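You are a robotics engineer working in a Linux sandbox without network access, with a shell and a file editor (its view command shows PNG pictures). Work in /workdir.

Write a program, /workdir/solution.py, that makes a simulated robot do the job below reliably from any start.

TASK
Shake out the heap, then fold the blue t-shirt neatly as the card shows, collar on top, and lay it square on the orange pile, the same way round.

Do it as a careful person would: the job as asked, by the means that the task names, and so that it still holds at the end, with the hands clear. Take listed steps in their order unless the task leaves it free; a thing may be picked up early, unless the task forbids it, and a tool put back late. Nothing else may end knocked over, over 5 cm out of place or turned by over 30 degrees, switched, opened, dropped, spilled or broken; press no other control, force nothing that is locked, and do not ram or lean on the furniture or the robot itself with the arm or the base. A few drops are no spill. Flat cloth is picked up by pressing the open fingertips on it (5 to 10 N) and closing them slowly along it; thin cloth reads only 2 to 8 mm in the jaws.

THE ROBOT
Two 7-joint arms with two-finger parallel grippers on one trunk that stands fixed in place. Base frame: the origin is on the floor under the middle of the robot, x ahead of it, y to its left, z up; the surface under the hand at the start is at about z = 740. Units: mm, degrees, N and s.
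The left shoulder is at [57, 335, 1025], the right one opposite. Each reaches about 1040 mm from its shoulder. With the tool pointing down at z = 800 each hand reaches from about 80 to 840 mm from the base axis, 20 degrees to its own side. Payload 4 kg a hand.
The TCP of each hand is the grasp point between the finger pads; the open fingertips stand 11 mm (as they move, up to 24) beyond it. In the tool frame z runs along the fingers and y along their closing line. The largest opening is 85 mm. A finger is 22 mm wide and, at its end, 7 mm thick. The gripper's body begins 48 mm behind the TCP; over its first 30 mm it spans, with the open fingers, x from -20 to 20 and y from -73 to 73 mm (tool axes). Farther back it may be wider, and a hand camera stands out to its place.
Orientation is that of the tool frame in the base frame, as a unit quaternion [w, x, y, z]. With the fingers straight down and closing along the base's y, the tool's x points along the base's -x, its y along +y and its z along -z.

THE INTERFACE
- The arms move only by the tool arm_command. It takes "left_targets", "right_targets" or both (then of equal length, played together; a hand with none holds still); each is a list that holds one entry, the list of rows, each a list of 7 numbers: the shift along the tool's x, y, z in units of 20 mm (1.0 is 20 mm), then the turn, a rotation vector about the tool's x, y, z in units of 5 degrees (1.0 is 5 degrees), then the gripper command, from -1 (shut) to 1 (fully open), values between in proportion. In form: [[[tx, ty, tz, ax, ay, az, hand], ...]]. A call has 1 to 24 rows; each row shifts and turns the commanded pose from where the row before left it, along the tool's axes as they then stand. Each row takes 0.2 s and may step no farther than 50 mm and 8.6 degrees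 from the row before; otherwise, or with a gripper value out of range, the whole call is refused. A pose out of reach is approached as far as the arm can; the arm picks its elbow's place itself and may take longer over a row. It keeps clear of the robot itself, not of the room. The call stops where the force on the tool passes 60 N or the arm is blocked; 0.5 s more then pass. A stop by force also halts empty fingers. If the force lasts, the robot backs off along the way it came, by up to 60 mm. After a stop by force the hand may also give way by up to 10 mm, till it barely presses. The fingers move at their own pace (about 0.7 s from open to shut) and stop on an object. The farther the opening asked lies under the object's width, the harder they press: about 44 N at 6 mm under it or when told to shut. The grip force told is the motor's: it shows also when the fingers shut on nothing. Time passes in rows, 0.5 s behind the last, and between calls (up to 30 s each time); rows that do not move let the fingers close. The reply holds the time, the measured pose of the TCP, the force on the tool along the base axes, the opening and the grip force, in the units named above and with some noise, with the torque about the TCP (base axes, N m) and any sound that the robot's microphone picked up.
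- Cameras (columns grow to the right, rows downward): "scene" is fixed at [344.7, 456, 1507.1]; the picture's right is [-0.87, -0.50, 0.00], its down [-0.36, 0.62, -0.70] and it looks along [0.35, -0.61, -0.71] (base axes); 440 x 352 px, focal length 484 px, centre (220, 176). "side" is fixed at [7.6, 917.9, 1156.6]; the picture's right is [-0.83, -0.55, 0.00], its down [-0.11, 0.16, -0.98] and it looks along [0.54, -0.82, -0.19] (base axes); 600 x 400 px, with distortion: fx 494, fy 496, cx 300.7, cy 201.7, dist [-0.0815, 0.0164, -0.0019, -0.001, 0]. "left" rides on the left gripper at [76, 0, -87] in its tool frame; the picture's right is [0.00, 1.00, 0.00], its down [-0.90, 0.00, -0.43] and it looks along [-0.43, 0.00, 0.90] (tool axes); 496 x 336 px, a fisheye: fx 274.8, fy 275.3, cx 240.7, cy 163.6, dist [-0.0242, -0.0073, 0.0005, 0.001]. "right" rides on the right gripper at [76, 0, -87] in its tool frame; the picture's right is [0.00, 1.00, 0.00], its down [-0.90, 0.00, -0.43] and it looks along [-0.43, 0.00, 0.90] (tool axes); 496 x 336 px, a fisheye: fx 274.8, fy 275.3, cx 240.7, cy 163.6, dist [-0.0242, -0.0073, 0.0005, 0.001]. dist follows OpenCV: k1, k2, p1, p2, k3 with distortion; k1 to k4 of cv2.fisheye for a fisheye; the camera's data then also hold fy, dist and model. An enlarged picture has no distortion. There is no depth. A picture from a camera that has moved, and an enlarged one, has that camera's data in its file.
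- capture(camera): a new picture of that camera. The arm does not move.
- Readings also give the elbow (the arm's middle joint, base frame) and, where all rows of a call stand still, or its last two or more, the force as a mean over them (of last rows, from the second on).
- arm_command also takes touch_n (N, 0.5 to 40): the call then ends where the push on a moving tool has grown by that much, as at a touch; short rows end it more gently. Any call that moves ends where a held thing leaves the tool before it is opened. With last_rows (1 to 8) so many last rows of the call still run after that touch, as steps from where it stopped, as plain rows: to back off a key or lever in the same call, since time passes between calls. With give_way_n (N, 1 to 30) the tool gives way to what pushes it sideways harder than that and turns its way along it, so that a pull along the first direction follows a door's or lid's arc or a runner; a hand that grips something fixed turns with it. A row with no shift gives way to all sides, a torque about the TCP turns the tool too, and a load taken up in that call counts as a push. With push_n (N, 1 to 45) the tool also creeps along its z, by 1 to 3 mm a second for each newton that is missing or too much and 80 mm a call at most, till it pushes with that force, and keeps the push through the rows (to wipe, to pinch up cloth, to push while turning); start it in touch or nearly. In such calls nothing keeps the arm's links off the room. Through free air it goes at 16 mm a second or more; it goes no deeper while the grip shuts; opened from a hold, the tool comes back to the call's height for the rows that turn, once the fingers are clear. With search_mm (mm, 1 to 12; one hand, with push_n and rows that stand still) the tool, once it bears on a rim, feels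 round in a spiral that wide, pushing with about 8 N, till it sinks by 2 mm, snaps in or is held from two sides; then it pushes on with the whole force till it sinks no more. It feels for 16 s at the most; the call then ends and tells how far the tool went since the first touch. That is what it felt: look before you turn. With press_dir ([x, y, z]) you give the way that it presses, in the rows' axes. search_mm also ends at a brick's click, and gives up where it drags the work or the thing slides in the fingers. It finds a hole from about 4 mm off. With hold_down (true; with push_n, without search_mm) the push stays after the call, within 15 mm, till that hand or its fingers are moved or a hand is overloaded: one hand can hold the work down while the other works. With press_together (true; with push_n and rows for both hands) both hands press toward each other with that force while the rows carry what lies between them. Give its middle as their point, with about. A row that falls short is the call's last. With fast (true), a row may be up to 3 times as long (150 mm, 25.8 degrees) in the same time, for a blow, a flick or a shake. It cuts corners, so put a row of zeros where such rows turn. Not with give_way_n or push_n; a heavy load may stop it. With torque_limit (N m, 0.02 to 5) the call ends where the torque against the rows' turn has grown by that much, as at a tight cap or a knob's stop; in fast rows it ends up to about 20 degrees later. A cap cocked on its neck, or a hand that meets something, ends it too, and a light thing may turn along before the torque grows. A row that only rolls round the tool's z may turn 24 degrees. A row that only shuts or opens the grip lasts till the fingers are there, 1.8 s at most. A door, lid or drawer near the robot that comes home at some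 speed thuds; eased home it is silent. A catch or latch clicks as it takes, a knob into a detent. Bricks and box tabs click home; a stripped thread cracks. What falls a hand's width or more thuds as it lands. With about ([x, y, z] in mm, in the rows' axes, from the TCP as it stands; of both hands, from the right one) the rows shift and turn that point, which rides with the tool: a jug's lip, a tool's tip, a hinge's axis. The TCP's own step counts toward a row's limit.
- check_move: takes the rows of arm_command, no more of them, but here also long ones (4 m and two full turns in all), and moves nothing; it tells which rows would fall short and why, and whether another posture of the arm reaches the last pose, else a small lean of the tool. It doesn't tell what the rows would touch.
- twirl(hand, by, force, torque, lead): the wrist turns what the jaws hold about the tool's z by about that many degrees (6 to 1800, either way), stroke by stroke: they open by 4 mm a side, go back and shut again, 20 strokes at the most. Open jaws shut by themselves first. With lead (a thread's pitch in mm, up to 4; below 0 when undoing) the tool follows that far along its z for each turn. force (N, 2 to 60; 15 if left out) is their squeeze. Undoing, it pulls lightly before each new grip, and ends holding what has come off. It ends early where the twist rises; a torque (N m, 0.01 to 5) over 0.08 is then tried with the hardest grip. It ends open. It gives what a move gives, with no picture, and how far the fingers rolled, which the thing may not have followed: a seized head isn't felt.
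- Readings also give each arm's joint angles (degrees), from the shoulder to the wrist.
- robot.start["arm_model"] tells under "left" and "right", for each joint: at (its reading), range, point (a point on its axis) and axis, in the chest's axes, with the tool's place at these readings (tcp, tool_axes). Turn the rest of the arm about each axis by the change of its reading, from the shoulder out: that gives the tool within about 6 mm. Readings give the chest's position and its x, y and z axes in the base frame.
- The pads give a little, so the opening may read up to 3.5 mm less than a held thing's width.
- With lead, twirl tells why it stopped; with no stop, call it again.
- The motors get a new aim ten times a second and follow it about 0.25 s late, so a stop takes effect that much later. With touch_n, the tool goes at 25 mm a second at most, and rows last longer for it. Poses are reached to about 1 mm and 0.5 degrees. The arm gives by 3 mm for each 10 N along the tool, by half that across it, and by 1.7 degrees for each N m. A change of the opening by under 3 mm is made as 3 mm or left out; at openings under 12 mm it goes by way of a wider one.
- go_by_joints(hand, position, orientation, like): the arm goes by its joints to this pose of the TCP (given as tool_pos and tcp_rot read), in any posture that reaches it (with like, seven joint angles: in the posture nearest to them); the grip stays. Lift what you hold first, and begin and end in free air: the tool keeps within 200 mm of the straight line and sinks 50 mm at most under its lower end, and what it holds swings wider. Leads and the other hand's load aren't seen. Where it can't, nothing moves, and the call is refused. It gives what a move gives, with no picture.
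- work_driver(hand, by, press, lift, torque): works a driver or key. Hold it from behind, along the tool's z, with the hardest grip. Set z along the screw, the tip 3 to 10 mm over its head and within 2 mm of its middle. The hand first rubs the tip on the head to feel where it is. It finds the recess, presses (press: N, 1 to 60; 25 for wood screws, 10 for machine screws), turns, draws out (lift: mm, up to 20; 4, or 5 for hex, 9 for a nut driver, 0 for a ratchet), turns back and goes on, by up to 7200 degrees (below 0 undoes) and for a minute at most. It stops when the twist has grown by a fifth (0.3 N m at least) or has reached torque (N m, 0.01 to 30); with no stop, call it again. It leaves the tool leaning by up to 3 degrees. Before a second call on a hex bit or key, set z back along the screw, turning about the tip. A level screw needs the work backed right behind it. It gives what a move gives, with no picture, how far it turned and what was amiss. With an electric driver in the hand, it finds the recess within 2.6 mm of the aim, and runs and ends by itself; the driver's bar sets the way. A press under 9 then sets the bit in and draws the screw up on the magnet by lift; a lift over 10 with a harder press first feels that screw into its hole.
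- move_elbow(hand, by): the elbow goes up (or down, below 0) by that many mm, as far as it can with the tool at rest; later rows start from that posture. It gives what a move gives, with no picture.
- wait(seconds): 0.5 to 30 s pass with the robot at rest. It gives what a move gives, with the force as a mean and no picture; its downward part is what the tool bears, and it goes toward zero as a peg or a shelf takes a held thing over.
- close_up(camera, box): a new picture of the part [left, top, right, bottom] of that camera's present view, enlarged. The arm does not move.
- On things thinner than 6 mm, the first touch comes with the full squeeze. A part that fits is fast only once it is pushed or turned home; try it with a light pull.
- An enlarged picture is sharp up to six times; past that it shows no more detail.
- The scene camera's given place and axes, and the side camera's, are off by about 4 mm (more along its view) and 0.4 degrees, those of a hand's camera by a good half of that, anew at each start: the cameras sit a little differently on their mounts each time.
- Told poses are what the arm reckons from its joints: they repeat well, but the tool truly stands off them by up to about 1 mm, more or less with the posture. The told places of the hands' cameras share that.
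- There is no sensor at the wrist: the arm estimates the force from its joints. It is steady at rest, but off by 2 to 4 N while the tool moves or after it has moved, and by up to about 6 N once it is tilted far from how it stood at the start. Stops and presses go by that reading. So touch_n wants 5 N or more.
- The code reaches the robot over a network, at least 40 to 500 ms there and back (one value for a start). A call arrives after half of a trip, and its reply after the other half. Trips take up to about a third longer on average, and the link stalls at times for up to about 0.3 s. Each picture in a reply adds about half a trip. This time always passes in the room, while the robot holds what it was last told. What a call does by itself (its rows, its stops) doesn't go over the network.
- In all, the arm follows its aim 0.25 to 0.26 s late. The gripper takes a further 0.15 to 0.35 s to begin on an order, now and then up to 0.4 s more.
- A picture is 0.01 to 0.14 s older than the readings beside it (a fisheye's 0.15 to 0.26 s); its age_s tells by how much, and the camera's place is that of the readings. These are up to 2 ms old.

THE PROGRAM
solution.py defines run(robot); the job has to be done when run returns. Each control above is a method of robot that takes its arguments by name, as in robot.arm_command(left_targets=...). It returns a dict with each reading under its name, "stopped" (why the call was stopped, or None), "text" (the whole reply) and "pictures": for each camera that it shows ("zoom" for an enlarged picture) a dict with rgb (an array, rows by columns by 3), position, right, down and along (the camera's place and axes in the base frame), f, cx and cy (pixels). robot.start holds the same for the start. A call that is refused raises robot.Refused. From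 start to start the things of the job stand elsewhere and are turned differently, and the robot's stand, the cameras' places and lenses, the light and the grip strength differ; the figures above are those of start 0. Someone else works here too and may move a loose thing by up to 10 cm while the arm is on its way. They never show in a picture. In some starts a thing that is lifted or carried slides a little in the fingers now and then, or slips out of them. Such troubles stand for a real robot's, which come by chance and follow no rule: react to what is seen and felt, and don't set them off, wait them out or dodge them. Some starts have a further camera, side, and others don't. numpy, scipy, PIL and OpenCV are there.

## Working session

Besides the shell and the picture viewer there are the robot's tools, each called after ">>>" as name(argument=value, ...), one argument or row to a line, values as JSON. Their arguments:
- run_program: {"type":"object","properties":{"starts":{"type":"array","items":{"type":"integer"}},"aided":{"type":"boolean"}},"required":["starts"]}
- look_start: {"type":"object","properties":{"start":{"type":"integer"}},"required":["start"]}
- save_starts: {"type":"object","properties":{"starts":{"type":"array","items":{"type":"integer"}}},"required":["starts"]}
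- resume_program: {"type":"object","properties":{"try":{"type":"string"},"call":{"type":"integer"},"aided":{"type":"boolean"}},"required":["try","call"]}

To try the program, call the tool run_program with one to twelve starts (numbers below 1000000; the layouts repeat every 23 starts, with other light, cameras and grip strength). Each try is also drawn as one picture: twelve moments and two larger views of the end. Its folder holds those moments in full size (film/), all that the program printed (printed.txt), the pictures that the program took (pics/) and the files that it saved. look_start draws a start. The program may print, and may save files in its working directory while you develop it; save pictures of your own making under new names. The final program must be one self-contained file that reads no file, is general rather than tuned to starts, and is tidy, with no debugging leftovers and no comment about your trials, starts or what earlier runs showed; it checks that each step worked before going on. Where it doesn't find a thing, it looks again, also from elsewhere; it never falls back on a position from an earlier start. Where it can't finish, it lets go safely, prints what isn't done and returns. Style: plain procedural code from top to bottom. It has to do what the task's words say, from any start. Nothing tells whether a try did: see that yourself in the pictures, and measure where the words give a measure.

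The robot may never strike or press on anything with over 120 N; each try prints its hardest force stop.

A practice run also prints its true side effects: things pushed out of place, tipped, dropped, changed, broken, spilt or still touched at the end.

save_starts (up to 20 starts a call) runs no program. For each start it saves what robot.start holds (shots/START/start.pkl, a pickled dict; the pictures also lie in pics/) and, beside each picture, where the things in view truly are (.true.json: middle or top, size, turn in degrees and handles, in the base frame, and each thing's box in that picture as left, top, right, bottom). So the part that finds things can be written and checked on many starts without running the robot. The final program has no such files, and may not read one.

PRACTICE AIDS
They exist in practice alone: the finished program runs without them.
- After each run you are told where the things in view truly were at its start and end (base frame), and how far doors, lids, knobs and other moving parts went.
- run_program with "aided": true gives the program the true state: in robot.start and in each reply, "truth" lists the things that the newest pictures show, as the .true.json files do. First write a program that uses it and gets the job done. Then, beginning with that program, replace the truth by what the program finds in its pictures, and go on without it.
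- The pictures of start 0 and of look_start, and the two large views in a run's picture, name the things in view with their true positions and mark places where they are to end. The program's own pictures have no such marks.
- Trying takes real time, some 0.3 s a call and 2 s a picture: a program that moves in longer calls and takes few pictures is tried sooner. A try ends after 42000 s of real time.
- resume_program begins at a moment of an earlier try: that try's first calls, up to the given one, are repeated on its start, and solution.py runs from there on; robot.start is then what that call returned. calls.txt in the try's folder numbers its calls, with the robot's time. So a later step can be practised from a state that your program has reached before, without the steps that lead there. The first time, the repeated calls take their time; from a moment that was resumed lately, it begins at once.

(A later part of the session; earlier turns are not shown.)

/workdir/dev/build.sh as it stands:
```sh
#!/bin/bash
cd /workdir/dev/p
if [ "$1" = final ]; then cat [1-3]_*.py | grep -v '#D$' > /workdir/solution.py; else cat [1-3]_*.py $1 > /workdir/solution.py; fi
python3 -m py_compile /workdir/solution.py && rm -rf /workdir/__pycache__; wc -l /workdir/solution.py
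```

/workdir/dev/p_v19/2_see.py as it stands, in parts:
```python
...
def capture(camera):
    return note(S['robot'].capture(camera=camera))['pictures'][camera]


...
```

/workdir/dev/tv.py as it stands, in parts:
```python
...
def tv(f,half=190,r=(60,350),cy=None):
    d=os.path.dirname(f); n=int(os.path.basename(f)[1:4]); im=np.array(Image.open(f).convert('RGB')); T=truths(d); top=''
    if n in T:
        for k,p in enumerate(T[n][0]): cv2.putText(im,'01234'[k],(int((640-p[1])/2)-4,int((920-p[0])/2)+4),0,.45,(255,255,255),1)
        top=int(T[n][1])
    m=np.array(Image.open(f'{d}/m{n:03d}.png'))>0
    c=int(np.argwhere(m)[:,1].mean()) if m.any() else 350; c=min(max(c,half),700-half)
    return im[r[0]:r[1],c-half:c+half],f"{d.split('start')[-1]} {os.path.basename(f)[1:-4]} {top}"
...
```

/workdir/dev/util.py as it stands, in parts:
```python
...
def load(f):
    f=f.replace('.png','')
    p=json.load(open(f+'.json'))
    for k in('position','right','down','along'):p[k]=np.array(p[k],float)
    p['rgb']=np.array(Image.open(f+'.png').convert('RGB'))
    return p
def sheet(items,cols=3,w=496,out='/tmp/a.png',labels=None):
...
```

View /tmp/a.png

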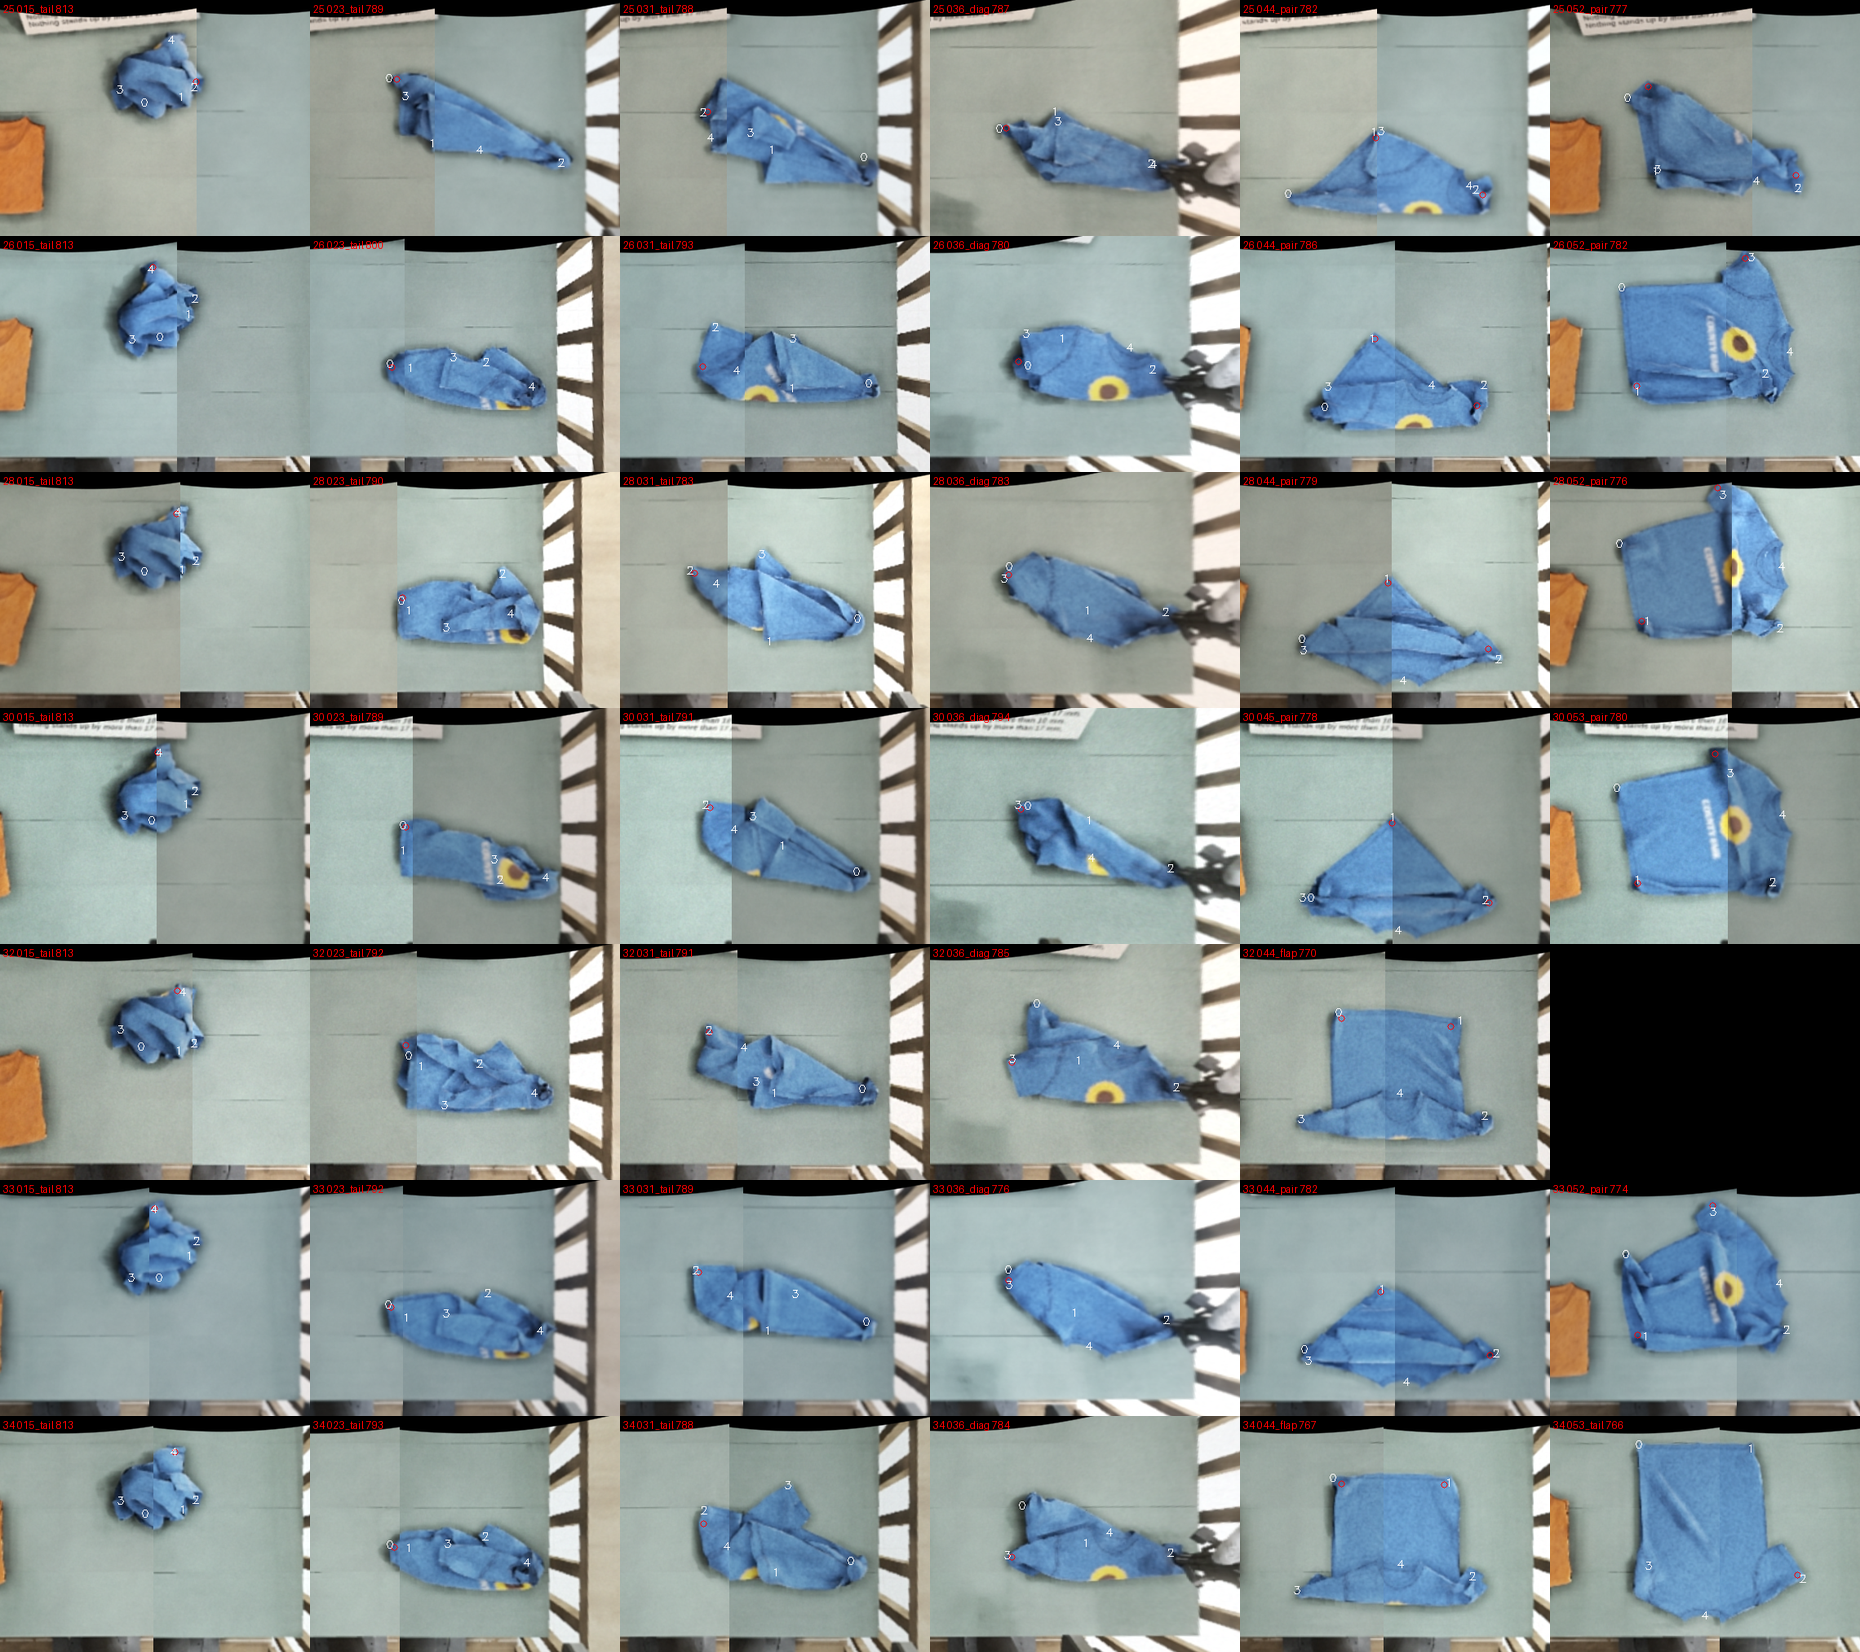

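```bash
cd /workdir/dev; rm -f /tmp/a.png; python3 - <<E
from tv import *
L=[];N=[]
for s in (24,29,26,23,27,31,32,34):
    d=f'../runs/020_start{s}'
    fl=sorted(glob.glob(d+'/v*_flap.png'))[-1]
    pr=[f for f in sorted(glob.glob(d+'/v*_pair.png'))+sorted(glob.glob(d+'/v*_diag.png')) if f<fl]; pr=sorted(pr)[-1]
    op=[f for f in sorted(glob.glob(d+'/v*_opened.png')+glob.glob(d+'/v*_last.png')) if f>fl and f[-14:-11]!=fl[-12:-9]][0]
    for f in (pr,fl,op): a,b=tv(f,half=160,r=(80,340));L.append(a);N.append(b)
sheet(L,cols=6,w=320,labels=N)
E
```

```text
(no output)
```

View /tmp/a.png

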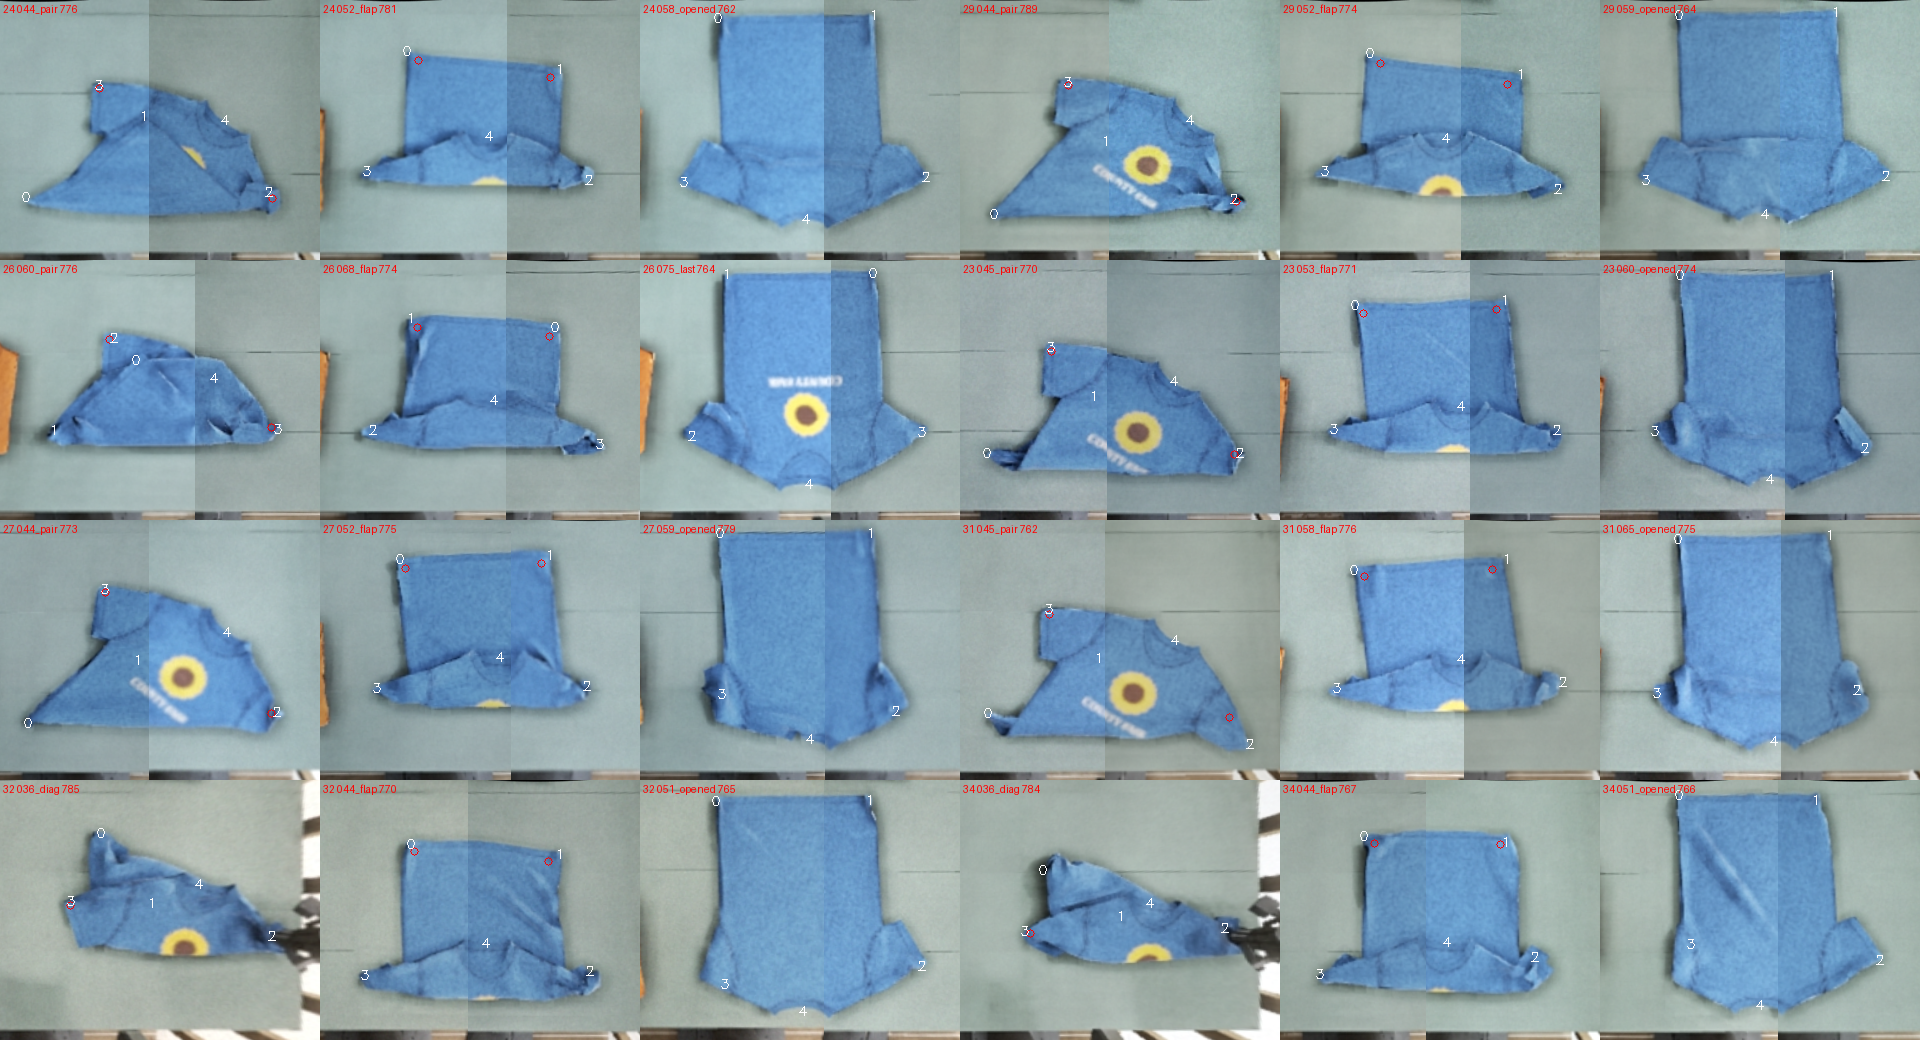

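```bash
cd /workdir/dev; rm -f /tmp/a.png; python3 - <<E
from tv import *
L=[];N=[]
for s in (24,29,23,27,31,32):
    d=f'../runs/020_start{s}'
    for f in sorted(glob.glob(d+'/v*_side.png'))[-1:]+sorted(glob.glob(d+'/v*_half.png'))+sorted(glob.glob(d+'/v*_carry.png')): a,b=tv(f,half=125,r=(80,330));L.append(a);N.append(b)
sheet(L,cols=6,w=320,labels=N)
E
grep -E "side |strip" ../runs/020_start29/log.txt | cut -c1-200; grep -m1 -o "blue.*" ../runs/020_start29/printed.txt | head -3; cat ../runs/020_start29/pics/*zoom*true* 2>/dev/null | head -40; ls ../runs/020_start29/pics | tail -12
```

```text
[65 200s 2720r] side 1 line 87 left [87, 91, 89, 91, 89, 89, 88, 88, 92] right [-143, -143, -142, -142, -142, -142, -144, -208, -225]
[71 216s 2900r] side -1 line 88 left [89, 91, 91, 91, 91, 91, 92, 92, 96] right [-89, -91, -90, -88, -86, -84, -80, -77, -75]
[71 216s 2900r] strip {'middle': array([532.98211429,  -7.58769817]), 'az': np.float64(0.9334407867221589), 'length': np.float64(413.95369418247816), 'width': np.float64(175.13968969545442)}
098_right.json
098_right.png
101_left.json
101_left.png
106_scene.json
106_scene.png
113_left.json
113_left.png
114_left.json
114_left.png
115_zoom.json
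115_zoom.png
```

View /tmp/a.png

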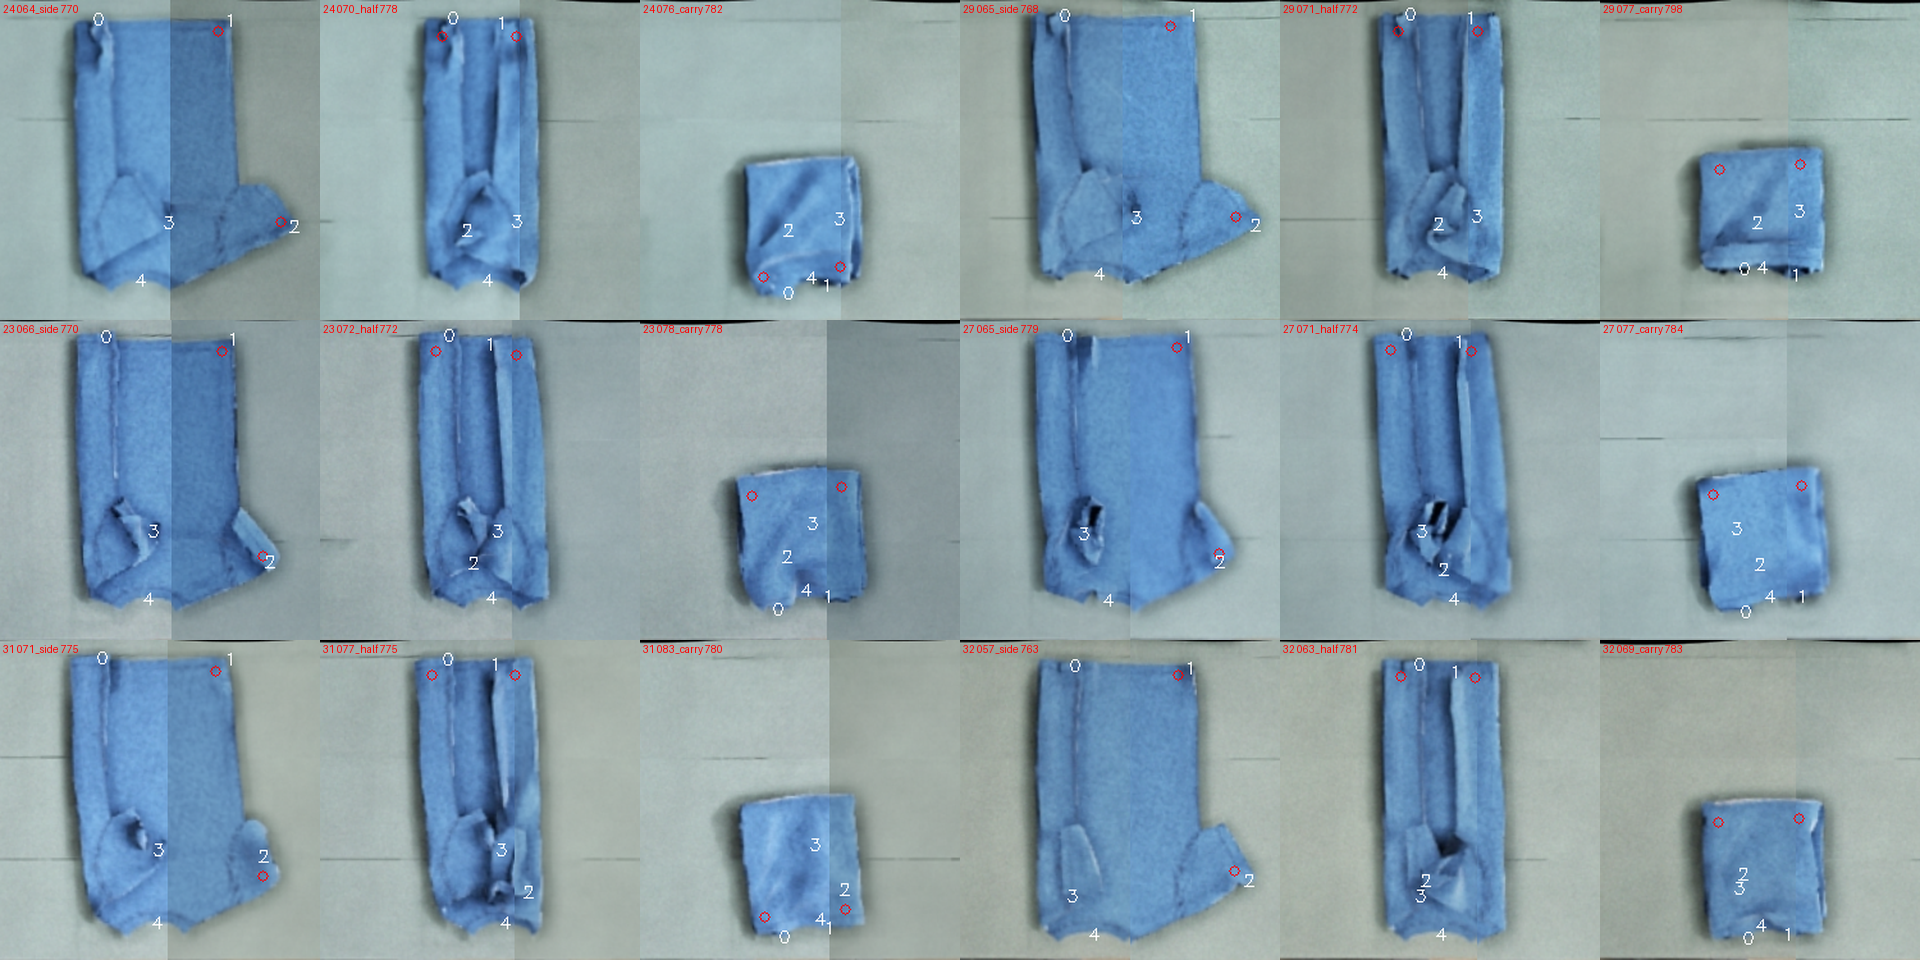

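```bash
cd /workdir; ls shots/0/pics; python3 -c "
import json,glob
for f in glob.glob('shots/0/pics/*side*.true.json'):
    print(json.dumps(json.load(open(f)))[:2500])
"; sed -n 48,92p runs/020_start29/calls.txt | awk '{printf "%s:%s:%s ",$1,$2,substr($4,1,3)}'; echo; grep -n "" runs/020_start29/log.txt | sed -n 22,60p | sed 's/ j\[[^]]*\]//g' | cut -c1-130
```

```text
000_left.json
000_left.png
000_left.true.json
000_right.json
000_right.png
000_right.true.json
000_scene.json
000_scene.png
000_scene.true.json
000_side.json
000_side.png
000_side.true.json
{"time_s": 0.0, "things": [{"name": "blue t-shirt", "centre": [573.0, 13.0, 768.0], "corners": [[521.0, 121.0, 753.0], [513.0, -82.0, 751.0], [660.0, -79.0, 747.0], [617.0, 102.0, 778.0]], "top_z": 813.0, "own_corners": [[522.0, 55.0, 742.0], [513.0, -37.0, 742.0], [530.0, -74.0, 741.0], [566.0, 106.0, 741.0]], "lies_open": 0.2, "neck": [656.0, -46.0, 742.0], "box": [274, 258, 359, 313]}, {"name": "folded orange t-shirt", "centre": [435.0, 391.0, 771.0], "size": [189.0, 229.0, 21.0], "yaw": -94.0, "tilt": 0, "foot_top_z": [761.0, 782.0], "box": [173, 332, 346, 409]}, {"name": "folded orange t-shirt", "centre": [445.0, 391.0, 750.0], "size": [189.0, 229.0, 21.0], "yaw": -96.0, "tilt": 0, "foot_top_z": [738.0, 762.0], "box": [170, 378, 341, 409]}]}
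48:162.0:arm 49:166.0:arm 50:166.0:cap 51:166.1:cap 52:171.5:arm 53:172.8:arm 54:178.2:arm 55:180.8:arm 56:184.3:arm 57:184.3:cap 58:184.4:cap 59:190.5:arm 60:193.3:arm 61:196.6:arm 62:200.0:arm 63:200.1:cap 64:200.2:cap 65:205.8:arm 66:209.2:arm 67:211.6:arm 68:215.8:arm 69:215.8:cap 70:215.9:cap 71:221.6:arm 72:225.9:arm 73:228.5:arm 74:232.8:arm 75:232.8:cap 76:233.1:cap 77:235.1:arm 78:235.2:cap 79:238.2:arm 80:244.3:arm 81:249.7:arm 82:249.8:cap 83:253.6:arm 84:257.4:arm 85:258.4:arm 86:263.1:arm 87:267.0:arm 88:267.1:cap 89:267.2:cap 90:267.3:clo 
22:[45 148s 2019r] pinch l:[591,31,743] F6 w3.6 r:[357,-307,742] F8 w7.2
23:[47 155s 2162r] stretched l:[735,234,1150] F-1 w3.1 r:[735,-235,1151] F0 w6.8
24:[48 159s 2269r] laid l:[418,225,749] F-0 w3.1 r:[417,-224,751] F-1 w4.3
25:[52 166s 2329r] truth [[654,133,742],[612,-168,743],[382,-242,741],[418,224,745],[483,-18,758]] 0.6 top774.0
26:[52 166s 2329r] hem misfit 5.8 az -6.0
27:[52 166s 2329r] measure hem=[630.0, -15.0] az=-2.0 misfit=6.0 length=256.0 hem_waves=12.0 side_waves=84.0 shoulders=[248.0, 253
28:[53 172s 2383r] pinch l:[636,114,742] F6 w2.4 r:[594,-144,742] F6 w3.6
29:[53 172s 2383r] beyond 50 extra 15
30:[55 178s 2516r] laid l:[716,137,750] F-0 w2.4 r:[713,-137,749] F-2 w3.6
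31:[59 184s 2558r] truth [[729,153,743],[736,-160,742],[407,-261,751],[400,219,750],[331,-18,743]] 0.94 top764.0
32:[59 184s 2558r] hem misfit 4.8 az 0.0
33:[59 184s 2558r] measure hem=[734.0, -1.0] az=3.0 misfit=5.0 length=417.0 hem_waves=7.0 side_waves=42.0 shoulders=[385.0, 393.0]
34:[60 190s 2605r] pinch l:[414,208,742] F7 w2.4 r:[719,136,746] F3 w3.1
35:[61 193s 2660r] turned l:[427,-62,750] F1 w2.4 r:[724,39,751] F-0 w3.1
36:[65 200s 2720r] truth [[736,41,756],[735,-159,743],[408,-257,750],[420,-70,753],[332,-12,742]] 0.72 top768.0
37:[65 200s 2720r] side 1 line 87 left [87, 91, 89, 91, 89, 89, 88, 88, 92] right [-143, -143, -142, -142, -142, -142, -144, -208,
38:[66 206s 2765r] pinch l:[420,-231,748] F6 w1.9 r:[722,-127,744] F4 w4.8
39:[67 209s 2840r] turned l:[408,7,749] F1 w1.9 r:[718,-63,751] F-2 w4.3
40:[71 216s 2900r] truth [[738,42,753],[732,-52,760],[410,-3,768],[422,-63,756],[334,-8,743]] 0.49 top772.0
41:[71 216s 2900r] side -1 line 88 left [89, 91, 91, 91, 91, 91, 92, 92, 96] right [-89, -91, -90, -88, -86, -84, -80, -77, -75]
42:[71 216s 2900r] strip {'middle': array([532.98211429,  -7.58769817]), 'az': np.float64(0.9334407867221589), 'length': np.float6
43:[72 222s 2955r] pinch l:[715,59,747] F5 w4.0 r:[713,-66,745] F5 w4.0
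44:[73 226s 3058r] turned l:[360,52,757] F3 w3.6 r:[359,-74,758] F1 w4.0
45:[77 233s 3163r] truth [[339,20,778],[329,-60,760],[411,-1,770],[429,-66,753],[341,-8,743]] 0.24 top798.0
46:[77 233s 3163r] packet {'middle': array([431.45453107,  -5.75109631]), 'az': np.float64(-0.5246485413969263), 'length': np.floa
47:[79 235s 3165r] pile {'middle': array([453.61155803, 403.17922964]), 'az': np.float64(1.9903373100615909), 'length': np.float64
48:[79 235s 3165r] end 1
49:[81 244s 3279r] pinch l:[498,56,748] F12 w6.8 r:[507,-65,751] F11 w6.8
50:[82 250s 3433r] over l:[601,471,1005] F-0 w6.0 r:[603,348,1007] F-1 w6.5
51:[84 254s 3554r] down l:[377,462,795] F5 w6.0 r:[380,339,797] F3 w6.0
52:[89 267s 3659r] truth [[535,465,784],[527,329,790],[495,410,786],[483,346,810],[558,411,783]] 0.27 top821.0
53:[91 267s 3660r] stack {'middle': array([458.88578984, 403.67913878]), 'az': np.float64(5.153835101057232), 'length': np.float64
```

```bash
cd /workdir/dev; cat > p/t2.py <<'E'

def run(robot):
    a = time.time()
    for _ in range(8): robot.capture(camera='left')
    print('wall', round(a % 10000), round(time.time() % 10000), robot.start['t'], list(robot.start)[:40])
E
./build.sh t2.py; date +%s | tail -c 5
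```

```text
1026 /workdir/solution.py
4471
```

>>> resume_program(
  try="020_start23",
  call=13,
)

```text
start 23: the program ran to its end; ended at 37 s after 8 calls; force stops 0; side effects: none; picture: runs/021_start23/film.png
truly, at the start (base frame, mm): blue t-shirt middle [573.0, 13.0, 768.0], its own corners (two of the hem, then the upper outer ends) [[522.0, 55.0, 742.0], [513.0, -37.0, 742.0], [530.0, -74.0, 741.0], [566.0, 106.0, 741.0]], the middle of its top edge [656.0, -46.0, 742.0], 20% lying open; folded orange t-shirt middle [435.0, 391.0, 771.0], turned -94.0 degrees; folded orange t-shirt middle [445.0, 391.0, 750.0], turned -96.0 degrees
truly, at the end (base frame, mm): blue t-shirt middle [573.0, 13.0, 768.0], its own corners (two of the hem, then the upper outer ends) [[522.0, 55.0, 742.0], [513.0, -37.0, 742.0], [530.0, -74.0, 741.0], [566.0, 106.0, 741.0]], the middle of its top edge [656.0, -46.0, 742.0], 20% lying open
wall 4537 4543 34.3 ['stopped', 'text', 't', 'left_tool_pos', 'left_tcp_rot', 'left_wrist_force', 'left_ft_torque', 'left_grip_width', 'left_grasp_force', 'left_joint angles', 'left_elbow', 'right_tool_pos', 'right_tcp_rot', 'right_wrist_force', 'right_ft_torque', 'right_grip_width', 'right_grasp_force', 'right_joint angles', 'right_elbow', 'chest position', 'chest axes', 'taken', 'pictures', 'arm_model']
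```

>>> resume_program(
  try="020_start27",
  call=13,
)

```text
start 27: the program ran to its end; ended at 36 s after 8 calls; force stops 0; side effects: none; picture: runs/022_start27/film.png
truly, at the start (base frame, mm): blue t-shirt middle [633.0, -65.0, 768.0], its own corners (two of the hem, then the upper outer ends) [[573.0, -39.0, 742.0], [589.0, -129.0, 742.0], [616.0, -160.0, 741.0], [600.0, 22.0, 741.0]], the middle of its top edge [729.0, -99.0, 742.0], 20% lying open; folded orange t-shirt middle [453.0, 392.0, 771.0], turned -83.0 degrees; folded orange t-shirt middle [464.0, 401.0, 750.0], turned -86.0 degrees
truly, at the end (base frame, mm): blue t-shirt middle [633.0, -65.0, 768.0], its own corners (two of the hem, then the upper outer ends) [[573.0, -39.0, 742.0], [589.0, -129.0, 742.0], [616.0, -160.0, 741.0], [600.0, 22.0, 741.0]], the middle of its top edge [729.0, -99.0, 742.0], 20% lying open
wall 4599 4605 34.2 ['stopped', 'text', 't', 'left_tool_pos', 'left_tcp_rot', 'left_wrist_force', 'left_ft_torque', 'left_grip_width', 'left_grasp_force', 'left_joint angles', 'left_elbow', 'right_tool_pos', 'right_tcp_rot', 'right_wrist_force', 'right_ft_torque', 'right_grip_width', 'right_grasp_force', 'right_joint angles', 'right_elbow', 'chest position', 'chest axes', 'taken', 'pictures', 'arm_model']
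```

```bash
cd /workdir; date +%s | tail -c 5; ls runs | tail -3; cat runs/02[12]_*/printed.txt | cut -c1-600
```

```text
4611
020_start34
021_start23
022_start27
wall 4537 4543 34.3 ['stopped', 'text', 't', 'left_tool_pos', 'left_tcp_rot', 'left_wrist_force', 'left_ft_torque', 'left_grip_width', 'left_grasp_force', 'left_joint angles', 'left_elbow', 'right_tool_pos', 'right_tcp_rot', 'right_wrist_force', 'right_ft_torque', 'right_grip_width', 'right_grasp_force', 'right_joint angles', 'right_elbow', 'chest position', 'chest axes', 'taken', 'pictures', 'arm_model']
wall 4599 4605 34.2 ['stopped', 'text', 't', 'left_tool_pos', 'left_tcp_rot', 'left_wrist_force', 'left_ft_torque', 'left_grip_width', 'left_grasp_force', 'left_joint angles', 'left_elbow', 'right_tool_pos', 'right_tcp_rot', 'right_wrist_force', 'right_ft_torque', 'right_grip_width', 'right_grasp_force', 'right_joint angles', 'right_elbow', 'chest position', 'chest axes', 'taken', 'pictures', 'arm_model']
```

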